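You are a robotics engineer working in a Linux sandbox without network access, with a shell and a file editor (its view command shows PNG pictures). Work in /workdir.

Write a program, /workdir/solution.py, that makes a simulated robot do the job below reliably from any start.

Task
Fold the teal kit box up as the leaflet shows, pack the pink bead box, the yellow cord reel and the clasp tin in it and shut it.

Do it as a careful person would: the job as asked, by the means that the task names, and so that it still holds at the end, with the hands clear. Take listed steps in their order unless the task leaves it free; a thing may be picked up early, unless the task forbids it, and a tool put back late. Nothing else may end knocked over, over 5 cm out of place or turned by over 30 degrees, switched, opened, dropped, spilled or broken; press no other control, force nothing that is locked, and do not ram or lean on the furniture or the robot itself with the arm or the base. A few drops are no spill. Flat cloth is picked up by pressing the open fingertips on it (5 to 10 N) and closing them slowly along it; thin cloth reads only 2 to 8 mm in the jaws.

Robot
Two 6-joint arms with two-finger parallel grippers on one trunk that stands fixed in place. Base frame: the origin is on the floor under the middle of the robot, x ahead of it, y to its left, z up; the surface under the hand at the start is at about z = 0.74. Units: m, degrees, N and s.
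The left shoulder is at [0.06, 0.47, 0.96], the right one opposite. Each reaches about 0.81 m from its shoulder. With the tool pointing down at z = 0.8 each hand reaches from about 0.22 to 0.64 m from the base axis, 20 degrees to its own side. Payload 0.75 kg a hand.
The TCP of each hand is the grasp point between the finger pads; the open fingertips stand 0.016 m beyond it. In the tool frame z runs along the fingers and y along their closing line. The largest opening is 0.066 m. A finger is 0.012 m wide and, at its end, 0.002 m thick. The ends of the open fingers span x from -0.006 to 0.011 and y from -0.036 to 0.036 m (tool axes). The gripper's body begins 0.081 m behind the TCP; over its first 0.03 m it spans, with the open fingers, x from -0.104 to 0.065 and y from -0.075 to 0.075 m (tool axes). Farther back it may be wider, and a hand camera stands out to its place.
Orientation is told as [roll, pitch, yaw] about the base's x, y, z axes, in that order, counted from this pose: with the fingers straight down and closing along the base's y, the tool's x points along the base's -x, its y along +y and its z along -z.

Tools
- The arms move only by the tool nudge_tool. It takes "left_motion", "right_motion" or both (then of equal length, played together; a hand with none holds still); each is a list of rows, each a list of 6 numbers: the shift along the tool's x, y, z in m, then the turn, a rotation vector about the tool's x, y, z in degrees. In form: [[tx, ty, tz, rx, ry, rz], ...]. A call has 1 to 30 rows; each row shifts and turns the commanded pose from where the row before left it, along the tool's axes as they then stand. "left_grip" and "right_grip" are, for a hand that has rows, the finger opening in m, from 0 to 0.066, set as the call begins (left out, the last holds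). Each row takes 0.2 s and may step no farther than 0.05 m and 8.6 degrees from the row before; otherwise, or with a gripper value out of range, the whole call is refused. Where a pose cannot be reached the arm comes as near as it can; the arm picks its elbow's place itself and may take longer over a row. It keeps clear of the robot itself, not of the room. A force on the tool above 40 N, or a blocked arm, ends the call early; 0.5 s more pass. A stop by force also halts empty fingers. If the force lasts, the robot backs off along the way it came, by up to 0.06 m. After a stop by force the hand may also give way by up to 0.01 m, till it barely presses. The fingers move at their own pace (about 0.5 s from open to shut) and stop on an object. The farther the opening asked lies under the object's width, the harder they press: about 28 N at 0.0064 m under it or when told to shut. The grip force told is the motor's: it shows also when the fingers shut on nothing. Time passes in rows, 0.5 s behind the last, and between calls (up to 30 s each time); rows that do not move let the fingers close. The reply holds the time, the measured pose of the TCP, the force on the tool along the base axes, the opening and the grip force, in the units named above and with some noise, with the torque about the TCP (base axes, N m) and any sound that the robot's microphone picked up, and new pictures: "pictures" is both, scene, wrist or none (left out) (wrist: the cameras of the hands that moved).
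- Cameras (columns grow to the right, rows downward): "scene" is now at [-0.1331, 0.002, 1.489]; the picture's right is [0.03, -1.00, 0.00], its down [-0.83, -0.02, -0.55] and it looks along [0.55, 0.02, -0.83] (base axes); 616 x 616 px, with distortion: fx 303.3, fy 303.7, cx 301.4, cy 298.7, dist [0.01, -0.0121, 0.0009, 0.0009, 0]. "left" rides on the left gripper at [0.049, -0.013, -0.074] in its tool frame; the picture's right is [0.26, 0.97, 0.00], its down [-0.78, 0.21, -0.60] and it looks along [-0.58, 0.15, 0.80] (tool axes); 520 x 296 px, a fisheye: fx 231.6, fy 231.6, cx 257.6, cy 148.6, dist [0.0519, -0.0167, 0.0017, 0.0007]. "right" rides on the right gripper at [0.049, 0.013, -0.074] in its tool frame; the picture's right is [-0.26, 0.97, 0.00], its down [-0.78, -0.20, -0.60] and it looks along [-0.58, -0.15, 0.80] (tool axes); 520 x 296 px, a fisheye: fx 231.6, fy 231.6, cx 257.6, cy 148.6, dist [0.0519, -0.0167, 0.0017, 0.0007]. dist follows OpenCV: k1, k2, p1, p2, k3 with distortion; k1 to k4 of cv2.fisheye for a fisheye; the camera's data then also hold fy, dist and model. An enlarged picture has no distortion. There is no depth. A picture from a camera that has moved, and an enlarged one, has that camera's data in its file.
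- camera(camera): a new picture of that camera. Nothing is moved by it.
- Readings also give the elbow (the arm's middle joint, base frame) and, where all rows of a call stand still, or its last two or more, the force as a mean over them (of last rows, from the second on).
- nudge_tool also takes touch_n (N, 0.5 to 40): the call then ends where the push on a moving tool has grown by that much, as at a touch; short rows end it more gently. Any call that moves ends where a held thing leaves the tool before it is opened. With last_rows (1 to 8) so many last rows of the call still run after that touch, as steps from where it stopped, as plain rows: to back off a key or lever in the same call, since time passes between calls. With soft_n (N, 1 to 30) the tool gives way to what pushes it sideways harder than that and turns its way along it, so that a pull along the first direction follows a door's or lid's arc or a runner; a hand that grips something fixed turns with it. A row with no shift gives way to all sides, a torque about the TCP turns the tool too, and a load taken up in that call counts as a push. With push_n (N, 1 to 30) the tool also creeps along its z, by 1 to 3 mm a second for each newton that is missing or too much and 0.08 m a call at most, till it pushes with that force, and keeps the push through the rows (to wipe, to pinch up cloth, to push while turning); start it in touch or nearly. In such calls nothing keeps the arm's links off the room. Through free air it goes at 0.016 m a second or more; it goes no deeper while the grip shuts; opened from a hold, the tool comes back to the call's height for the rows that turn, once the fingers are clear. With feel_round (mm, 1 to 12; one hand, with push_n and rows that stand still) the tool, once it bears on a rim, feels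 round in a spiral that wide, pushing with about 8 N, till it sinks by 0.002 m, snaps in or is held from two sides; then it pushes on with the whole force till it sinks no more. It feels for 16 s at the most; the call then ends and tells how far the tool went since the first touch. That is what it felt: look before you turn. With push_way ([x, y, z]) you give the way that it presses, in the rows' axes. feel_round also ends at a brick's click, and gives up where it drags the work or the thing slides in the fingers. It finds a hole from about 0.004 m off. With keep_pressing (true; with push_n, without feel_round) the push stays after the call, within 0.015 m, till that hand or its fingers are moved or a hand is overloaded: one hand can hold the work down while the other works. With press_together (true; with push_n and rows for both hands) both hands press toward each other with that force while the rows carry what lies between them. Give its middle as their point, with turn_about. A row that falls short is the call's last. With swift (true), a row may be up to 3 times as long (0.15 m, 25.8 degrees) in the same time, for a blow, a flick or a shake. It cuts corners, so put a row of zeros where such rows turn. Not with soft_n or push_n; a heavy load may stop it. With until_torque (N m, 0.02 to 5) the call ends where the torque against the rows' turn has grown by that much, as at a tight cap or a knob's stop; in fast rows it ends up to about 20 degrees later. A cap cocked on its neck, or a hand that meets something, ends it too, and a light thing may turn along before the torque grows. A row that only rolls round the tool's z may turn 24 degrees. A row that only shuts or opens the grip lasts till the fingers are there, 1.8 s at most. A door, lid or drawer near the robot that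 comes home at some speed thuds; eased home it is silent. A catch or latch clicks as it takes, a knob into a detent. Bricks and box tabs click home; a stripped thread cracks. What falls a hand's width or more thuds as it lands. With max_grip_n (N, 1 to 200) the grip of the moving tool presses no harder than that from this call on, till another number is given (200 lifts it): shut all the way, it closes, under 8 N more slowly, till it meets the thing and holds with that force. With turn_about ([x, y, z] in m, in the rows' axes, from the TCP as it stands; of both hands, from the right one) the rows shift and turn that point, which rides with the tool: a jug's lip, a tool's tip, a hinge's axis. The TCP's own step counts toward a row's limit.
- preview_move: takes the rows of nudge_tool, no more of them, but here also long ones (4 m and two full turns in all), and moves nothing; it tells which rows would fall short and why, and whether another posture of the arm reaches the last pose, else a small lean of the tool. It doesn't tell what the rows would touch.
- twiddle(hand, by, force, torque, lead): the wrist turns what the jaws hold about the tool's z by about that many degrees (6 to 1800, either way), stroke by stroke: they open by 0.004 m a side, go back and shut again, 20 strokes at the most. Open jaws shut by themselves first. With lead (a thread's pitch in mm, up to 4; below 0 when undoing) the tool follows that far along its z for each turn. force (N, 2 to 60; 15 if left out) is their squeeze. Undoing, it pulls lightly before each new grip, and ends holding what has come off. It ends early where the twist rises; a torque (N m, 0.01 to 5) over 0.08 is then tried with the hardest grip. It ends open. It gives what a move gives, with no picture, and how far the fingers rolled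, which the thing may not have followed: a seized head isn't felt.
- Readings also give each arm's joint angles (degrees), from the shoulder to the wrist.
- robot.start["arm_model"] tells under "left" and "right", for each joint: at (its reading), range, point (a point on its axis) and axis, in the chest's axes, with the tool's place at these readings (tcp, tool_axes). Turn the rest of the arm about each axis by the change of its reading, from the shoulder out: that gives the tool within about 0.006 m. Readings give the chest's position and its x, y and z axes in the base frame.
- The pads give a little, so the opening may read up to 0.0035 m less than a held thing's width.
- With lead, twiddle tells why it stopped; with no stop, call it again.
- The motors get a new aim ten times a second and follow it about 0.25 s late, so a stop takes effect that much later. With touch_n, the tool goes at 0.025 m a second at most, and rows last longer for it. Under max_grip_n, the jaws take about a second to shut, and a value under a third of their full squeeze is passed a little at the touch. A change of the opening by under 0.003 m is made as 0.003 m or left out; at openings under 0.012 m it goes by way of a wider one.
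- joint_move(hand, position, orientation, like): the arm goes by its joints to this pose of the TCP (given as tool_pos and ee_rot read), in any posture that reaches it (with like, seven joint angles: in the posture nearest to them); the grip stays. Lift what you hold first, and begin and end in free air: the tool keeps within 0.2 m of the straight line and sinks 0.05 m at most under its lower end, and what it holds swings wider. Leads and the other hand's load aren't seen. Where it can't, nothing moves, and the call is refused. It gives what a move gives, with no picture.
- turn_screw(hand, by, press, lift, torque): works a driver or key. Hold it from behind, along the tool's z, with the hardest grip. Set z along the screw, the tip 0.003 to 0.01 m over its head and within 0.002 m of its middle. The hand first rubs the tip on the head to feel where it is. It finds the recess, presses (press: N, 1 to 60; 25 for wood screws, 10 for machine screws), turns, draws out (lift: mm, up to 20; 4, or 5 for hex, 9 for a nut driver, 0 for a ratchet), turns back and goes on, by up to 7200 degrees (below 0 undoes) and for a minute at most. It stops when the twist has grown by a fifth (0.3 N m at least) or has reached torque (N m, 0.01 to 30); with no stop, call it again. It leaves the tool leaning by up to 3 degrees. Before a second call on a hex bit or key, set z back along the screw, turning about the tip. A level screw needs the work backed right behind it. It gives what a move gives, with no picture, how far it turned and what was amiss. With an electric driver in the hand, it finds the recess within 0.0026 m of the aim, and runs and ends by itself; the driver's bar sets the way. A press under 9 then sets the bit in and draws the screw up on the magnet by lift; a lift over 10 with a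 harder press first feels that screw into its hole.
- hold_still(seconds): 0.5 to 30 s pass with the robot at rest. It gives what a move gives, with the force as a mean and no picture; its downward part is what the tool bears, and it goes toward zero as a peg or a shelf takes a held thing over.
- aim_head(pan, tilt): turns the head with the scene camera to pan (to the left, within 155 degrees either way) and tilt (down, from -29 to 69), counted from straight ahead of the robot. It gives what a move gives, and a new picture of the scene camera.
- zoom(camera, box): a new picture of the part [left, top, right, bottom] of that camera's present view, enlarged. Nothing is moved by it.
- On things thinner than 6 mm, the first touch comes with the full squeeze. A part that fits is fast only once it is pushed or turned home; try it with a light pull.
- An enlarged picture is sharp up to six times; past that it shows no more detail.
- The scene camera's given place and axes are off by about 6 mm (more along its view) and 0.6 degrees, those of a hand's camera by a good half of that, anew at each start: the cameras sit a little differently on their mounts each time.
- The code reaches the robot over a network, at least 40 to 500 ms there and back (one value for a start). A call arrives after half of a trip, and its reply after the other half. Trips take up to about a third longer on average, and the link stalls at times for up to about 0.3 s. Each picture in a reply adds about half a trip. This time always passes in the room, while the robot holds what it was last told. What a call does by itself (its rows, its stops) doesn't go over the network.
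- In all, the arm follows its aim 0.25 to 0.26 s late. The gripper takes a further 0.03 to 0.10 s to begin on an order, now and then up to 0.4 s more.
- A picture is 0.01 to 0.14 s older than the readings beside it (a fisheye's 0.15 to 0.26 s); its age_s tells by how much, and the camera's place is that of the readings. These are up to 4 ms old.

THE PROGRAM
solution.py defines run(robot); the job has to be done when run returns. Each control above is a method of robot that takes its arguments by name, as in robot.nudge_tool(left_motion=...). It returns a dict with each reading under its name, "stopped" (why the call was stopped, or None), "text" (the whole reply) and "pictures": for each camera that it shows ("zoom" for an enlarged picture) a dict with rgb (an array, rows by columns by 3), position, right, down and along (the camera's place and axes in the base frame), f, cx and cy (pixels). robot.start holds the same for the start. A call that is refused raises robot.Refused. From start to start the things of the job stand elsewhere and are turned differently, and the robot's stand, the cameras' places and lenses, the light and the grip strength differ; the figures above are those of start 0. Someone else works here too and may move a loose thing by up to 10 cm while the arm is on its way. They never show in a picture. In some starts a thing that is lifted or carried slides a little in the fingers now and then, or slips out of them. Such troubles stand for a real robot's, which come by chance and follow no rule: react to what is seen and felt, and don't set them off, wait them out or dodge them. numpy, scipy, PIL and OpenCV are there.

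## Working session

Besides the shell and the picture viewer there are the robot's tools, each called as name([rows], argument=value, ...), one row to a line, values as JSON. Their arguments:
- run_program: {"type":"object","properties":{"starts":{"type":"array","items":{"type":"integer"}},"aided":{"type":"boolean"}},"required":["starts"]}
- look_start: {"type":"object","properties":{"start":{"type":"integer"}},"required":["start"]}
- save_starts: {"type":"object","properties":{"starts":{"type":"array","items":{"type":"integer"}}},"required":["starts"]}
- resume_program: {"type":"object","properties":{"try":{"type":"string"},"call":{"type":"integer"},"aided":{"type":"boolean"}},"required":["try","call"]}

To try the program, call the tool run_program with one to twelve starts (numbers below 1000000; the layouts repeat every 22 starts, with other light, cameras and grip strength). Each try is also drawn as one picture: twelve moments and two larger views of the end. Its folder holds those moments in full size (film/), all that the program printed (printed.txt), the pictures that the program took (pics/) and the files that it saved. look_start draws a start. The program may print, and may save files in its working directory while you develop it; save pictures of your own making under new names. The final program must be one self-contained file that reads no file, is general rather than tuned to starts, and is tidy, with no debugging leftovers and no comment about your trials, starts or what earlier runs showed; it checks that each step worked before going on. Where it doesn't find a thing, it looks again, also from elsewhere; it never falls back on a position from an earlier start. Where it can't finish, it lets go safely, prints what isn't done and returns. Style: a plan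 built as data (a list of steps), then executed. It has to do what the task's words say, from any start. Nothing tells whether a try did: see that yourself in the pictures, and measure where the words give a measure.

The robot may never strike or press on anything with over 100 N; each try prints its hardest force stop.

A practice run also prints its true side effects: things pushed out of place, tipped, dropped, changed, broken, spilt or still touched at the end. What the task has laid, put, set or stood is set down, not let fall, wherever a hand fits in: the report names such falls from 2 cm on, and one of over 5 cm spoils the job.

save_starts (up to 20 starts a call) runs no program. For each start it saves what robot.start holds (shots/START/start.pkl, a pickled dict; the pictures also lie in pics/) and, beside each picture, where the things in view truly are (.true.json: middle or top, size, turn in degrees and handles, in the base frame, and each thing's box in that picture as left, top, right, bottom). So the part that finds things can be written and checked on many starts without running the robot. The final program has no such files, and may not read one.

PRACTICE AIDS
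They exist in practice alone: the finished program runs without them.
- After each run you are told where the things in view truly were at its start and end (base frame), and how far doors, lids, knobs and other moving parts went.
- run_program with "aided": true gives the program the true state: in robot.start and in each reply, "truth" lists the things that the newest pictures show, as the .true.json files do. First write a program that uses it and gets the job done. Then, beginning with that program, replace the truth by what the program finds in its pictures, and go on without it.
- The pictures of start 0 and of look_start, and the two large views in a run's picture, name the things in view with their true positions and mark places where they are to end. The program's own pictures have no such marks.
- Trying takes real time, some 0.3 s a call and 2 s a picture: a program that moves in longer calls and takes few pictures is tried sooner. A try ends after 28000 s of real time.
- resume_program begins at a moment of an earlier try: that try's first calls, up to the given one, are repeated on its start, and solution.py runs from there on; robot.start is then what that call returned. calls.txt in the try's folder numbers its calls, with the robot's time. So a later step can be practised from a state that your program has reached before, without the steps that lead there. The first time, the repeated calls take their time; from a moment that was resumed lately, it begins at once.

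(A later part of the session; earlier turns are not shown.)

```bash
cd /workdir && ls && wc -l dev2/*.py dev/*.py && cat dev2/core.py
```

```text
dev
dev2
pics
runs
shots
solution.py
start0
tmp
  252 dev2/core.py
   55 dev2/dbg.py
  186 dev2/prim.py
  138 dev/arm.py
  109 dev/fold.py
   97 dev/lib.py
   18 dev/m.py
   60 dev/vis.py
  915 total
import numpy as np
from scipy.spatial.transform import Rotation

TABLE = 740.0
UP = np.array([0.0, 0.0, 1.0])
DOWN_POSE = np.diag([-1.0, 1.0, -1.0])
FLANGE = np.array([[0.0, 0.0, 1.0], [0.0, 1.0, 0.0], [-1.0, 0.0, 0.0]])
UPPER_ARM, FOREARM, HAND = np.array([60.0, 0.0, 300.0]), 300.0, 200.0
JOINT_LOW = np.array([-170.0, -100.0, 6.0, -170.0, 8.0, -170.0])
JOINT_HIGH = np.array([170.0, 68.0, 175.0, 170.0, 123.0, 170.0])
STIFFNESS = np.array([2.6, 4.3, 4.2, 0.57, 1.4, 0.3])
SAG = np.array([0.0, 3.3, 1.5, 4.0, 2.7, 0.0])
SLACK = np.array([0.0, 0.2, 0.05, 0.0, 0.0, 0.0])
FRICTION = np.array([0.17, 0.22, 0.2, 0.12, 0.2, 0.12])
FRICTION_GAIN = np.array([0.0, 0.53, 0.4, 0.0, 0.0, 0.0])
TIP_X, TIP_Z, OPEN = 4.0, 16.0, 66.0


class Trouble(Exception):
    """A step cannot go on as planned."""


def sin(deg):
    return np.sin(np.radians(deg))


def cos(deg):
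    return np.cos(np.radians(deg))


def atan(y, x):
    return np.degrees(np.arctan2(y, x))


def unit(v):
    v = np.asarray(v, float)
    return v / np.linalg.norm(v)


def rx(deg):
    c, s = cos(deg), sin(deg)
    return np.array([[1, 0, 0], [0, c, -s], [0, s, c]])


def ry(deg):
    c, s = cos(deg), sin(deg)
    return np.array([[c, 0, s], [0, 1, 0], [-s, 0, c]])


def rz(deg):
    c, s = cos(deg), sin(deg)
    return np.array([[c, -s, 0], [s, c, 0], [0, 0, 1]])


def turn_of(vector):
    return Rotation.from_rotvec(vector, degrees=True).as_matrix()


def vector_of(matrix):
    return Rotation.from_matrix(matrix).as_rotvec(degrees=True)


def tool_axes(along, closing):
    z = unit(along)
    y = unit(closing - z * (closing @ z))
    return np.column_stack([np.cross(y, z), y, z])


def tip_pose(point, axes, side=0.0):
    """The tool's pose that puts a fingertip, `side` mm along the closing line, at `point`."""
    return point - axes @ [TIP_X, side, TIP_Z], axes


def between(a, b, shift, turn):
    """Poses from a (left out) to b in steps of at most `shift` mm and `turn` degrees."""
    swing = vector_of(a[1].T @ b[1])
    n = int(max(np.linalg.norm(b[0] - a[0]) / shift, np.linalg.norm(swing) / turn)) + 1
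    return [(a[0] + (b[0] - a[0]) * k / n, a[1] @ turn_of(swing * k / n)) for k in range(1, n + 1)]


class Arm:
    """Kinematics of one arm, its calibration, and how its soft joints trail their command."""

    def __init__(self, name):
        self.name = name
        self.sign = 1.0 if name == "right" else -1.0
        self.shoulder = np.array([60.0, -470.0 * self.sign, 960.0])
        self.cal = np.zeros(18)
        self.tipfix = np.zeros(3)
        self.way = np.zeros(6)
        self.bias = np.zeros(6)

    def chain(self, q):
        upper = rz(self.sign * q[0]) @ ry(q[1])
        fore = upper @ ry(q[2] - 90)
        rolled = fore @ rx(self.sign * q[3])
        hand = rolled @ ry(q[4]) @ rx(self.sign * q[5])
        elbow = self.shoulder + upper @ UPPER_ARM
        wrist = elbow + fore[:, 0] * FOREARM
        axes = [self.sign * UP, upper[:, 1], upper[:, 1], self.sign * fore[:, 0], rolled[:, 1], self.sign * hand[:, 0]]
        points = [self.shoulder, self.shoulder, elbow, wrist, wrist, wrist]
        return (wrist + hand[:, 0] * HAND, hand @ FLANGE), np.array(axes), np.array(points)

    def forward(self, q):
        return self.chain(q)[0]

    def inverse(self, pose):
        d = pose[0] - HAND * pose[1][:, 2] - self.shoulder
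        span, upper = np.linalg.norm(d), np.linalg.norm(UPPER_ARM)
        if span >= upper + FOREARM:
            raise Trouble(f"a pose is out of the {self.name} arm's reach")
        heading, slope = atan(d[1], d[0]), atan(d[2], np.hypot(d[0], d[1]))
        rise = slope + np.degrees(np.arccos((upper**2 + span**2 - FOREARM**2) / (2 * upper * span)))
        fall = np.degrees(np.arccos((FOREARM**2 + span**2 - upper**2) / (2 * FOREARM * span))) - slope
        lean = atan(UPPER_ARM[2], UPPER_ARM[0]) - rise
        m = (rz(heading) @ ry(fall)).T @ pose[1] @ FLANGE.T
        bend = np.degrees(np.arccos(np.clip(m[0, 0], -1, 1)))
        return np.array([self.sign * heading, lean, fall - lean + 90, self.sign * atan(m[1, 0], -m[2, 0]),
                         bend, self.sign * atan(m[0, 1], m[0, 2])])

    def read(self, reply):
        self.told = (1000 * np.array(reply[self.name + "_tool_pos"]),
                     Rotation.from_euler("xyz", reply[self.name + "_ee_rot"], degrees=True).as_matrix() @ DOWN_POSE)
        self.q = np.delete(reply[self.name + "_joint angles"], 2)
        self.force = np.array(reply[self.name + "_wrist_force"])
        self.opening = 1000 * reply[self.name + "_opening"]
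        try:
            finer = self.inverse(self.told)
        except Trouble:
            return
        if abs(finer - self.q).max() < 2:
            self.q = finer

    def pose(self, q=None, cal=None):
        """Where the tool truly is at these joint readings."""
        cal = self.cal if cal is None else cal
        p, axes = self.forward((self.q if q is None else q) + cal[:6])
        tilt = turn_of(cal[15:18])
        return self.shoulder + cal[12:15] + tilt @ (p - self.shoulder) + tilt @ axes @ self.tipfix, tilt @ axes

    def solve(self, pose):
        """The joint readings at which the tool truly has this pose."""
        tilt = turn_of(self.cal[15:18])
        p = self.shoulder + (pose[0] - pose[1] @ self.tipfix - self.shoulder - self.cal[12:15]) @ tilt
        q = self.inverse((p, tilt.T @ pose[1])) - self.cal[:6]
        if (q < JOINT_LOW).any() or (q > JOINT_HIGH).any():
            raise Trouble(f"a pose lies beyond the {self.name} arm's joint limits {q.round()}")
        return q

    def tip(self, side=0.0):
        p, axes = self.pose()
        return p + axes @ [TIP_X, side, TIP_Z]

    def torques(self, q, force, offset=(0.0, 0.0, 0.0)):
        """Joint torques (N m) with which a point of the tool exerts a force."""
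        (p, tool), axes, points = self.chain(q)
        return np.cross(axes, p + tool @ offset - points) @ force / 1000

    def aim(self, q, force=None):
        """The command that brings the joints to q, the fingertips pressing with `force`."""
        step = q - self.goal
        moved = abs(step) > 0.05
        self.way = np.where(moved, np.sign(step), self.way)
        self.goal = np.where(moved, q, self.goal)
        load = SAG * self.torques(q, UP, (0.0, 0.0, -0.7 * HAND))
        if force is not None:
            load += self.torques(q, force, (TIP_X, 0, TIP_Z)) / STIFFNESS
        return q + SLACK + load + self.way * (FRICTION + FRICTION_GAIN * abs(load)) + self.bias


class Rig:
    """Both arms, moved through true poses (mm, base frame)."""

    def __init__(self, robot):
        self.robot = robot
        self.arms = {name: Arm(name) for name in ("left", "right")}
        self.take(robot.start)
        for arm in self.arms.values():
            self.forget(arm)

    def take(self, reply):
        self.reply = reply
        for arm in self.arms.values():
            arm.read(reply)
        return reply

    @staticmethod
    def forget(arm):
        arm.goal, arm.way, arm.bias = arm.q.copy(), np.zeros(6), np.zeros(6)
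        arm.command = arm.forward(arm.aim(arm.q, -arm.force[2] * UP))

    def travel(self, arm, pose):
        """A free move by the joints, after which the commanded pose is known exactly."""
        arm.goal, arm.bias = arm.q.copy(), np.zeros(6)
        q = arm.aim(arm.solve(pose))
        p, axes = arm.forward(q)
        angles = Rotation.from_matrix(axes @ DOWN_POSE).as_euler("xyz", degrees=True)
        self.take(self.robot.joint_move(hand=arm.name, position=(p / 1000).tolist(), orientation=angles.tolist(),
                                        like=np.insert(q, 2, 0.0).tolist()))
        arm.command = p, axes
        if self.reply["stopped"]:
            self.forget(arm)
            raise Trouble(self.reply["stopped"])

    def send(self, arm, commands, grip=None, **options):
        """Plays commanded joint angles as rows; returns why it was stopped, if it was."""
        poses = [arm.command]
        for q in commands:
            poses += between(poses[-1], arm.forward(q), 48, 8.4)
        rows = [np.r_[a[1].T @ (b[0] - a[0]) / 1000, vector_of(a[1].T @ b[1])].tolist() for a, b in zip(poses, poses[1:])]
        if grip is not None:
            options[arm.name + "_grip"] = float(np.clip(grip, 0, OPEN)) / 1000
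        for first in range(0, len(rows), 30):
            self.take(self.robot.nudge_tool(**{arm.name + "_motion": rows[first:first + 30]}, **options))
            if self.reply["stopped"]:
                self.forget(arm)
                return self.reply["stopped"]
            if "out of reach" in self.reply["text"]:
                self.forget(arm)
                return "the arm fell short of a pose"
        arm.command = poses[-1]

    def move(self, arm, poses, step=20.0, turn=7.0, force=None, rest=1, **options):
        """Leads the tool through true poses, in rows of `step` mm and `turn` degrees."""
        path = [arm.pose(arm.goal)]
        for pose in poses:
            path += between(path[-1], pose, step, turn)
        joints = [arm.solve(pose) for pose in path[1:]]
        for _ in range(3):
            commands = [arm.aim(q, force) for q in joints]
            stop = self.send(arm, commands + commands[-1:] * rest, **options)
            if not stop:
                return
            if "left the tool" not in stop:
                break
            joints = joints[int(np.argmin([np.linalg.norm(q - arm.q) for q in joints])):]
            if force is None and arm.opening > 50:
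                self.travel(arm, arm.pose(joints[0]))
        raise Trouble(stop)

    def settle(self, arm, pose, **options):
        """Goes to a pose in free air and trims away what the joints' friction leaves."""
        self.move(arm, [pose], **options)
        target = arm.solve(pose)
        for _ in range(2):
            now = arm.pose()
            if np.linalg.norm((now[0] - pose[0]) * [1, 1, 0.6]) < 1.2 and np.linalg.norm(vector_of(now[1].T @ pose[1])) < 0.6:
                break
            error = target - arm.q
            arm.bias += error * np.where(error * arm.way > 0, 0.9, 0.3)
            arm.goal = arm.q.copy()
            self.send(arm, [arm.aim(target)] * 2)
```

```bash
cd /workdir && cat dev2/dbg.py && cat dev2/prim.py && cat solution.py
```

```text
import pickle,glob,os,numpy as np
from core import *
np.set_printoptions(precision=1,suppress=True,linewidth=200)
def log(*a):
    with open('log.txt','a') as f: print(*a,file=f)
SKIP=('t:','left_','right_','chest','head','left joints','right joints','stops so far','hardest')
HIDE=[]
def angles(r):
    return ' '.join(''.join(w[0] for w in t['name'].split()[3:])+'=%g'%t['now'] for t in sorted(r.get('truth',[]),key=lambda t:t['name']) if 'now' in t and abs(t['now'])>2.5 and t['name'].startswith('teal') and not any(k in t['name'] for k in HIDE))
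class DRig(Rig):
    """records state after every call so that a resumed try finds it again"""
    def __init__(s,robot):
        s.hist=[]; s.state={}; s.n0=0; s.seen=set(); super().__init__(robot)
        if robot.start['t']>0:
            for f in sorted(glob.glob('/workdir/runs/*/st.pkl'))[::-1]:
                H=pickle.load(open(f,'rb')); m=[i for i,e in enumerate(H) if e['t']<=robot.start['t']+1e-6]
                if m and robot.start['t']-H[m[-1]]['t']<4 and np.allclose(H[m[-1]]['p'],robot.start['left_tool_pos']+robot.start['right_tool_pos'],atol=1.5e-3):
                    s.hist=H[:m[-1]+1]; s.arms,s.state=pickle.loads(s.hist[-1]['s']); s.take(robot.start); log('resumed',f); break
            else: log('NO RESUME STATE')
        else:
            cal=pickle.load(open('/workdir/tmp/c8.pkl','rb'))
            for h,a in s.arms.items(): a.cal=cal[h]
            s.arms['right'].tipfix=np.array([.3,.8,-1]); s.arms['left'].tipfix=np.array([1.2,2,1])
        s.L,s.R=s.arms['left'],s.arms['right']
    def take(s,r):
        for l in r['text'].split('\n'):
            if l.strip() not in('','taken') and not l.startswith(SKIP) and 'so far' not in l and not l.startswith('picture'): log('    >',l[:220])
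        return super().take(r)
    def rec(s):
        s.hist.append({'t':s.reply['t'],'p':s.reply['left_tool_pos']+s.reply['right_tool_pos'],'s':pickle.dumps((s.arms,s.state))}); pickle.dump(s.hist,open('st.pkl','wb'))
    def send(s,*a,**k):
        r=super().send(*a,**k); s.rec(); return r
    def travel(s,*a,**k):
        super().travel(*a,**k); s.rec()
    def n(s): return '#%d'%s.robot._n
PIV={'':(0,0),' right side':(-86.6,0),' left side':(86.6,0),' front wall':(0,86.6),' back wall':(0,-86.6)}
class TBox:
    def __init__(s,rig): s.rig=rig; s.ang={}; s.update()
    def update(s,r=None,quiet=False):
        r=r or s.rig.robot.camera(camera='scene'); T={t['name'][12:]:t for t in r['truth'] if t['name'].startswith('teal kit box')}; s.T=T; s.truth=r['truth']
        s.ang.update({''.join(w[0] for w in n.split()):t['now'] for n,t in T.items() if 'now' in t})
        P=dict(PIV)
        if abs(T.get(' back wall',{}).get('now',9))<3:
            P[' lid']=(0,-139.8)
            if abs(T.get(' lid',{}).get('now',9))<3: P[' lid flap']=(0,-303)
        k=[n for n in P if n in T]; X=np.array([P[n] for n in k]); Y=np.array([T[n].get('pivot',T[n]['centre'])[:2] for n in k])*1000
        if len(k)<2: log('no truth',angles(r)); return
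        x=X-X.mean(0); y=Y-Y.mean(0); s.yaw=atan((x[:,0]*y[:,1]-x[:,1]*y[:,0]).sum(),(x*y).sum()); s.R=rz(s.yaw); s.c=np.r_[Y.mean(0)-s.R[:2,:2]@X.mean(0),TABLE]
        if not quiet: log('box',s.rig.n(),s.c[:2],round(s.yaw,1),len(k),angles(r))
    def at(s,X,Y,Z): return s.c+s.R@[X,Y,Z]
    def way(s,X,Y,Z=0): return s.R@unit([X,Y,Z])
    def of(s,p): return (p-s.c)@s.R
def zoom(g,p,half=50):
    c=g.robot.camera(camera='scene')['pictures']['scene']; d=np.array(p)/1000-c['position']; u=c['cx']+c['f']*(d@c['right'])/(d@c['along']); v=c['cy']+c['f']*(d@c['down'])/(d@c['along'])
    return g.robot.zoom(camera='scene',box=[int(u-half),int(v-half),int(u+half),int(v+half)])
from dbg import *
SAFE=125
def comfort(arm,poses):
    try: Q=np.array([arm.solve(p) for p in poses])
    except Trouble: return 1e6
    return abs(Q[:,5]).max()+5*max(0,25-Q[:,4].min())+300*(abs(np.diff(Q[:,5])).max(initial=0)>150)
def rise(g,a,z=SAFE,**k):
    p,R=a.pose(a.goal); low=min(a.tip(-33)[2],a.tip(33)[2])-TABLE
    if low<z-5:
        for back in(0,15,30,60):
            try: return g.move(a,[(p+(z-low)*UP+back*unit(np.r_[(a.shoulder-p)[:2],0]),R)],step=25,rest=0,**k)
            except Trouble as e:
                if 'reach' not in str(e): raise
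def approach(g,a,pose,grip,**k):
    rise(g,a); low=(pose[0]+pose[1]@[TIP_X,0,TIP_Z])[2]-TABLE
    for back in(0,15,30,60):
        top=(pose[0]+max(0,SAFE-low)*UP+back*unit(np.r_[(a.shoulder-pose[0])[:2],0]),pose[1])
        try: a.solve(top); break
        except Trouble: pass
    g.travel(a,top); g.settle(a,pose,grip=grip,**k)
def park(g,a):
    rise(g,a); g.travel(a,(np.array([300,-330*a.sign,930.]),DOWN_POSE))
class Plane:
    """tool poses across a crease: s outward from the hinge, z up; lean towards the parent; w opening"""
    def __init__(s,g,a,H,u,leans=(0,20,45)):
        s.g,s.a,s.H,s.u=g,a,H,u; c={}
        for s.sg in(1,-1): c[s.sg]=comfort(a,[s.pose(0,0,l,60) for l in leans])
        s.sg=min(c,key=c.get)
    def pose(s,x,z,lean,w): return tip_pose(s.H+s.u*x+UP*z,tool_axes(s.u*sin(lean)-UP*cos(lean),-s.sg*s.u),s.sg*w/2)
    def go(s,*pts,**k): s.g.move(s.a,[s.pose(*p) for p in pts],**k)
    def show(s,tag):
        a=s.a; w=a.opening; f=lambda p:np.array([(p-s.H)@s.u,p[2]-s.H[2]]); R=a.pose()[1]; v=np.cross(UP,s.u)
        log(f"{tag:8s} {s.g.n()} f1={f(a.tip(s.sg*w/2))} f2={f(a.tip(-s.sg*w/2))} v={(a.tip()-s.H)@v:.1f} a={atan(R[:,2]@s.u,-R[2,2]):.1f} w={w:.1f} F={np.array([a.force@s.u,a.force@v,a.force[2]])}",angles(s.g.reply))
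def reach_axes(a,P,tilt=.25,y=None):
    d=unit(np.r_[(P-a.shoulder)[:2],0]); z=d*tilt-UP
    if y is None: return tool_axes(z,np.cross(UP,d))
    return min((tool_axes(z,y*s) for s in(1,-1)),key=lambda R:comfort(a,[tip_pose(P,R)]))
def hold(g,B,a,Y,tilt=25,F=18,w=66,away=False):
    P=B.at(0,Y,3); sy=np.sign(Y); z=B.way(0,-sy*sin(tilt),-cos(tilt)); Rs=[tool_axes(z,B.way(s,0)) for s in(1,-1)]
    R=min(Rs,key=lambda R:(R[:,0]@B.way(0,sy))*(1 if away else -1))
    approach(g,a,tip_pose(P+10*UP,R),w,max_grip_n=200); g.move(a,[tip_pose(P,R)],step=4,rest=0); g.move(a,[tip_pose(P,R)],force=-F*UP); log('hold',g.n(),a.tip()-P,a.force,a.q)
def drag(g,B,a,X,Y,goal,F=14):
    P=B.at(X,Y,3); R=reach_axes(a,P,.2); approach(g,a,tip_pose(P+10*UP,R),66); g.move(a,[tip_pose(P,R)],step=3,rest=0); g.move(a,[tip_pose(P,R)],force=-F*UP); log('press',a.force)
    T=rz(goal[2]-B.yaw); P=np.r_[goal[:2],TABLE]+rz(goal[2])@[X,Y,3]; R=T@R
    g.move(a,[tip_pose(P,R)],step=6,turn=2,force=-F*UP,rest=2); log('drag',a.force,a.tip()-P); rise(g,a); B.update()
def ear(g,B,a,sx,sy,side=73,tilt=30,r=38,depth=14,wend=15):
    log('--- ear',sx,sy); z=B.way(0,-sy*sin(tilt),-cos(tilt)); zt=51*sin(side)+1.5-depth; x0=86.6+(zt-1.5)*cos(side)/sin(side)
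    def pose(sg,u,v,zz,w,yaw=0): return tip_pose(B.at(sx*(x0-u),sy*(83.2+v),zz),rz(-sx*sy*yaw)@tool_axes(z,B.way(-sx*sg,0)),sg*w/2)
    sg=min((1,-1),key=lambda sg:comfort(a,[pose(sg,0,r,zt,66),pose(sg,r,-r,zt,66)])); P=lambda *k:pose(sg,*k)
    def arc(t): k=np.interp(t,[0,60,90,120],[9,9,7,5]); return P(r*sin(t)-k*cos(t),r*cos(t)+k*sin(t),zt,54)
    def show(tag):
        p=B.of(a.tip(sg*a.opening/2)); log(tag,g.n(),'u,v,z',np.array([x0-sx*p[0],sy*p[1]-83.2,p[2]]),round(a.opening,1),a.force,angles(g.reply))
    dx=(zt-14)*cos(side)/sin(side)
    def low(t): k=np.interp(t,[0,50,90],[1,6,7]); q=np.interp(t,[0,90],[47,38]); y=np.interp(t,[30,90],[0,20]); return P(q*sin(t)-k*cos(t)+30*cos(y)+dx,q*cos(t)+k*sin(t)+30*sin(y),14,30,y)
    approach(g,a,P(14,47,14,30),30)
    g.move(a,[low(t) for t in (0,20,40,60,80,100)],step=9,pictures='wrist',rest=0); show('t95')
    g.move(a,[P(50,11,zt-12,30,14),P(40,8,zt,30)],step=9,rest=0)
    g.move(a,[arc(t) for t in (90,90,105,120)],step=8,grip=54,pictures='wrist',rest=0); show('t120')
    for w in(40,26,wend):
        g.move(a,[P(w-1.5,-np.sqrt(max(r*r-(w-3)**2,400)),zt,w)],grip=w,step=6,pictures='wrist' if w==wend else 'none',max_grip_n=200)
    show('w%d'%w)
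    for w,v in((28,-27),(41,-14),(54,4)): g.move(a,[P(w-1.5,v,zt,w)],grip=w,step=8,rest=0)
    g.move(a,[P(46,8,zt,54),P(46,8,100,54)],pictures='wrist'); show('up')

def link(fw,wt,iw,rho,off=1.5):
    d=lambda t:np.array([cos(t),sin(t)])
    return np.array([0,1.5])+52.9*d(fw)+6.8*d(fw+wt)+rho*d(fw+wt+iw)+off*d(fw+wt+iw-90)
def brace(g,B,a,sx,side,Y=-42,tilt=25,z=36,F=14):
    d=B.way(0,sin(tilt),-cos(tilt)); R=min((tool_axes(d,B.way(s,0)) for s in(1,-1)),key=lambda R:-(R[:,0]@B.way(0,1)))
    x=86.6+z*cos(side)/sin(side); P=lambda x,z:tip_pose(B.at(sx*x,Y,z),R)
    approach(g,a,P(x,z),30,max_grip_n=200); g.move(a,[P(x,z)]*3,grip=0,pictures='wrist'); log('grip',a.opening,a.force,angles(g.reply))
    g.move(a,[P(x,z)],force=-F*UP,rest=0); g.move(a,[P(83.6,z)],step=4,force=-F*UP,pictures='wrist'); log('brace',g.n(),B.of(a.tip()),a.force,a.q,angles(g.reply))
def front1(g,B,a,X=0):
    G=Plane(g,a,B.at(X,86.6,0),B.way(0,1),leans=(0,-20,-38)); log('--- front1',G.sg); k=dict(pictures='wrist')
    approach(g,a,G.pose(122,14,-38,0),0); G.go((120,4,-38,0),step=4); G.show('down')
    P=[(*link(*p),-38,0) for p in((12,8,14,45),(22,13,24,43),(36,16,28,43),(50,19,31,43),(64,21,33,43),(77,23,35,43),(89,25,37,43))]
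    G.go((107,5,-38,0),*P,step=9,**k); G.show('89')
    G.go(*[(*link(*p),-38,0) for p in((76,20,32,43),(62,15,25,43),(48,10,18,43),(36,4,10,43))],step=12,**k); G.show('back')
    return G
def front2(g,B,a,X=0):
    G=Plane(g,a,B.at(X,86.6,0),B.way(0,1),leans=(0,-20,-38)); log('--- front2',G.sg); k=dict(pictures='wrist')
    fw,wt,iw=[B.ang[n] for n in('fw','wt','iw')]
    g.settle(a,G.pose(*link(fw,wt,iw,11,22),-38,30),grip=30)
    G.go(*[(*link(*p),-38,30) for p in((fw,wt,iw,11),(60,13,18,11),(75,15,19,11),(91,22,24,11))],step=7,**k); G.show('91')
    for p in((91,45,28,11),(91,70,30,12),(91,88,34,14)):
        psi=sum(p[:3]); G.go((*link(*p),-38,30),step=3,force=8*(G.u*cos(psi+90)+UP*sin(psi+90)),**k); G.show('wt%d'%p[1])
    return G
def front3(g,B,a,X=0):
    G=Plane(g,a,B.at(X,86.6,0),B.way(0,1),leans=(0,-20,-38)); log('--- front3',G.sg); k=dict(pictures='wrist')
    for p,l,s2 in(((90,80,48,24),22,8),((90,84,52,34),6,4),((90,88,54,42),-10,5)):
        b=link(*p); w=(s2-b[0])/cos(l)
        G.go((*b,-l,w),grip=w,step=4,turn=4,max_grip_n=200,**k); G.show('psi%d'%(p[1]+p[2]))
    for w in(30,23,17,11):
        G.go((4-w*cos(10),18-w*sin(10),10,w),grip=w,step=3,**k); G.show('w%d'%w)
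    x,z=4-w*cos(10),18-w*sin(10)
    G.go(*[(x,z,10,w)]*3,grip=0,**k); G.show('shut')
    G.go(*[(x-2,z,-3,w)]*3,grip=0,turn=3,**k); G.show('unlean')
    G.go(*[(x-2,z-4,-3,w)]*3,force=-20*UP,grip=0,max_grip_n=10,**k); G.show('push')
    G.go(*[(x-7,z,0,w+10)]*2,grip=w+10,**k); G.show('open')
    G.go((-36,14,0,66),(-36,100,0,66),grip=66,pictures='both'); G.show('up')

def angle_of(g,key): return sum(t['now'] for t in g.reply.get('truth',[]) if 'now' in t and ''.join(w[0] for w in t['name'].split()[3:]) in key.split('+'))
def shift(g,B):
    d=[1000*np.array(t.get('pivot',t['centre']))-B.at(*PIV[t['name'][12:]],0) for t in g.reply.get('truth',[]) if t['name'].startswith('teal') and t['name'][12:] in PIV]
    return (np.mean(d,0)@B.R)[:2] if d else None
def bend(g,B,a,X,Y,u,L,key,th0,lean,S=7,F=19,first=False,rate=3.5,target=167,verbose=False,home=None,tilt=-2):
    G=Plane(g,a,B.at(X,Y,0),B.way(*u)); d0=max(0,L*sin(th0)-3); x1=np.clip(L*cos(th0)+1.5*sin(th0)+5-66,-L,-4); l0=tilt*(th0<4)
    d1=min(d0,L+x1*sin(lean)-2.5)
    def width(l):
        d=d0+(d1-d0)*l/lean; ex=x1*cos(l)+1.5*sin(l); ez=-x1*sin(l)+1.5*cos(l)+d
        return np.sqrt(max(L*L-ez*ez,0))-ex-.12*d
    if th0<31: legs=[([(l0,w) for w in np.linspace(66,width(0)-2,4)]+[(k,width(k)-2) for k in np.linspace(l0,lean,int((lean-l0)/rate)+1)[1:]],5 if th0<18 else 7,S)]
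    else:
        legs=[([(k,width(k)) for k in np.linspace(lean*p,lean*q,5)[1:]],2,10) for p,q in((0,.4),(.4,.75),(.75,1))]
        wt=-x1*cos(lean)+1
        if th0>58: e=180-target; wt=(1.5-1.5*cos(e)-x1*sin(e))/sin(lean+e)-3*(target>170)
        if th0>30:
            W=np.linspace(width(lean),wt,int((width(lean)-wt)/11)+2)
            for w0,w1 in zip(W,W[1:]): legs.append(([(lean,w) for w in np.linspace(w0,w1,3)[1:]],1,12 if th0<58 else 30))
    top=max(32,L*sin(th0)+20)
    if first: approach(g,a,G.pose(x1,12,l0,66),66)
    else: g.travel(a,G.pose(x1,top,l0,66)); g.settle(a,G.pose(x1,10,l0,66),grip=66)
    G.go((x1,3,l0,66),step=3,rest=0); G.go((x1,3,l0,66),force=-F*UP,rest=0)
    if home is not None and not l0:
        d=np.r_[home-B.c[:2],0]; n=np.linalg.norm(d)
        if n>6: d*=min(1,20/n); G.H=G.H+d; B.c=B.c+d; G.go((x1,3,l0,66),force=-F*UP,step=6,rest=0)
    def leg(pts,grip,F,**k):
        G.go(*[(x1,3,*p) for p in pts],force=-F*UP,grip=grip,pictures='wrist',rest=0,push_n=F,push_way=(G.pose(0,0,pts[len(pts)//2][0],0)[1].T@-UP).tolist(),**k)
        if verbose: log(f'      lean {pts[-1][0]:.0f} w={a.opening:.1f} ({pts[-1][1]:.1f}) th={angle_of(g,key):.0f} f1={(a.tip(G.sg*a.opening/2)-G.H)@G.u:.1f} N={a.force[2]:.0f} S={g.reply[a.name+"_finger_force"]:.0f}',shift(g,B))
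    for pts,squeeze,S in legs:
        leg(pts,pts[-1][1]-squeeze,F,max_grip_n=S)
        if a.opening>pts[-1][1]+6: break
    w=a.opening; out=f'{key:5s} {g.n()} th0={th0:.0f} x1={x1:.0f} lean {lean}: th={angle_of(g,key):.0f} w={w:.1f} (plan {pts[-1][1]:.1f}) f1={(a.tip(G.sg*w/2)-G.H)@G.u:.1f} N={a.force[2]:.0f} S={g.reply[a.name+"_finger_force"]:.0f} '
    verbose=False
    sh=lambda: '%.0f/%.0f '%(a.force[2],(shift(g,B)@u if shift(g,B) is not None else np.nan))
    out+=sh(); light=-(F+13-max(13,a.force[2]))*UP; w=min(66,w+4); G.go((x1,3,lean,w),force=light,grip=w,rest=0,pictures='wrist'); out+=sh()
    for k in np.linspace(w,66,int((64-w)/9+1)+1)[1:]:
        light=light+UP*np.clip(a.force[2]-11,-3,8)*.6
        G.go((x1,3,lean,k),grip=k,force=light,rest=0,pictures='wrist'); out+=sh()
    G.go((x1,12,lean,66),(x1,max(25,L*sin(min(90,th0+30))+15),lean,66),grip=66,rest=0,pictures='wrist'); out+=sh()
    log(out+f'rest={angle_of(g,key):.0f}'); return G
def crease(g,B,a,X,Y,u,L,key,upto=77,**k):
    for i in range(8):
        th=sum(B.ang.get(n,0) for n in key.split('+'))
        if th>=upto: break
        bend(g,B,a,X,Y,u,L,key,th,(30 if '+' in key else 23) if th<2.5 else 42 if th<58 else 38,first=i==0,S=7,rate=3.5 if th<18 else 4.7,F=19 if th<31 else 17,**k); B.update(quiet=True); log('      box',g.n(),B.c[:2],round(B.yaw,1))
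def guard(f):
    def run(robot):
        try: f(robot)
        except Exception as e:
            import traceback; log('FAIL',[(f.name,f.lineno) for f in traceback.extract_tb(e.__traceback__)],repr(e)[:150])
    return run
def lidpt(bw,ld,r,off=1.5):
    """point on the lid's outer face: s outward from the back hinge, z"""
    d=lambda t:np.array([cos(t),sin(t)])
    return np.array([0,1.5])+53.2*d(bw)+r*d(bw+ld)+off*d(bw+ld-90)
def under(g,B,a,bw,ld,l=-48):
    G=Plane(g,a,B.at(0,-86.6,0),B.way(0,-1),leans=(0,-20,-48)); log('--- lid',G.sg); k=dict(pictures='wrist')
    approach(g,a,G.pose(*lidpt(bw,ld,188,22),l,0),0,max_grip_n=200); G.go((*lidpt(bw,ld,152,22),l,0),**k); G.show('under')
    G.go(*[(*lidpt(t-8,8,np.interp(t,[20,70,102],[151,146,122])),l,0) for t in np.linspace(bw+ld+6,100,9)],step=15,**k); G.show('100')
    return G
def lid1(g,B,a,bw,ld,l=-48):
    G=under(g,B,a,bw,ld); k=dict(pictures='wrist')
    G.go(*[(*lidpt(t,0,np.interp(t,[20,70,102],[151,146,122])),l,0) for t in(85,75,65,55,45,35,22)],step=20,**k); G.show('22')
    G.go((*lidpt(22,0,190),l,0),step=20,**k); G.show('out')
def lid2(g,B,a,bw,ld,l=-48):
    G=under(g,B,a,bw,ld); k=dict(pictures='wrist')
    for b,t in((89,30),(88,50),(86,66),(85,76),(86,82),(88,87),(90,91)):
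        G.go((*lidpt(b,t,120),np.interp(t,[20,70],[l,-35]),0),step=8,force=-UP*(2 if t<90 else 12)*(t>60),**k); G.show('ld%d'%t)
    G.go((*lidpt(90,90,120,60),-35,0),step=8,**k); G.show('up')
def prop(g,B,a,F=14):
    G=Plane(g,a,B.at(0,86.6,0),B.way(0,1),leans=(0,-20,-30)); approach(g,a,G.pose(-2,68,-30,0),0); G.go((-2,56,-30,0),step=4,rest=0); G.go((-2,56,-30,0),force=-F*UP); G.show('prop')
def lid0(g,B,a,sx=-1,r=64,top=52):
    G=Plane(g,a,B.at(sx*82,-86.6,0),B.way(0,-1)); log('--- lid0'); k=dict(pictures='wrist')
    def P(bw,ld,l,up=0):
        s,z=lidpt(bw,ld,r,-26); return tip_pose(G.H+G.u*s+UP*(z+up),tool_axes(G.u*sin(l)-UP*cos(l),B.way(sg,0)))
    c={}
    for sg in(1,-1): c[sg]=comfort(a,[P(0,0,0),P(40,10,10)])
    sg=min(c,key=c.get); log(c)
    def show(t): log(t,g.n(),B.of(a.tip()),round(a.opening,1),a.force,angles(g.reply))
    approach(g,a,P(0,0,-10),26); g.move(a,[P(0,0,-10)]*4,grip=0,max_grip_n=10,**k); show('grip')
    for t in(10,30,top):
        g.move(a,[P(.9*u,.1*u,-10+u*.4) for u in np.linspace(t-10,t,3)[1:]],step=8,**k); show('t%d'%t)
    g.move(a,[P(.9*u,.1*u,-10+u*.4) for u in(40,30,22)],step=10,**k); show('back')
    g.move(a,[P(20,2,-1)]*3,grip=26,**k); show('open')
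    g.move(a,[P(20,2,-1,50)],**k); show('up')
import sys; sys.path.insert(0,'/workdir/dev2')
from prim import *
@guard
def run(robot):
    g=DRig(robot); B=TBox(g); a=g.R; HIDE.extend(['ear','side','wall top','inner','front'])
    G=Plane(g,a,B.at(0,-86.6,0),B.way(0,-1),leans=(0,-20,-48)); k=dict(pictures='both')
    G.go((*lidpt(90,90,120),-35,0),force=-27*UP,**k); G.show('hard')
    g.take(robot.hold_still(seconds=10)); zoom(g,B.at(0,0,50),70)
    for F in(15,6): G.go((*lidpt(90,90,120),-35,0),force=-F*UP,**k); G.show('F%d'%F)
    for h in(0,4,10,20,35): G.go((*lidpt(90,90,118,1.5+h),-35,0),rest=4,**k); G.show('up%d'%h)
```

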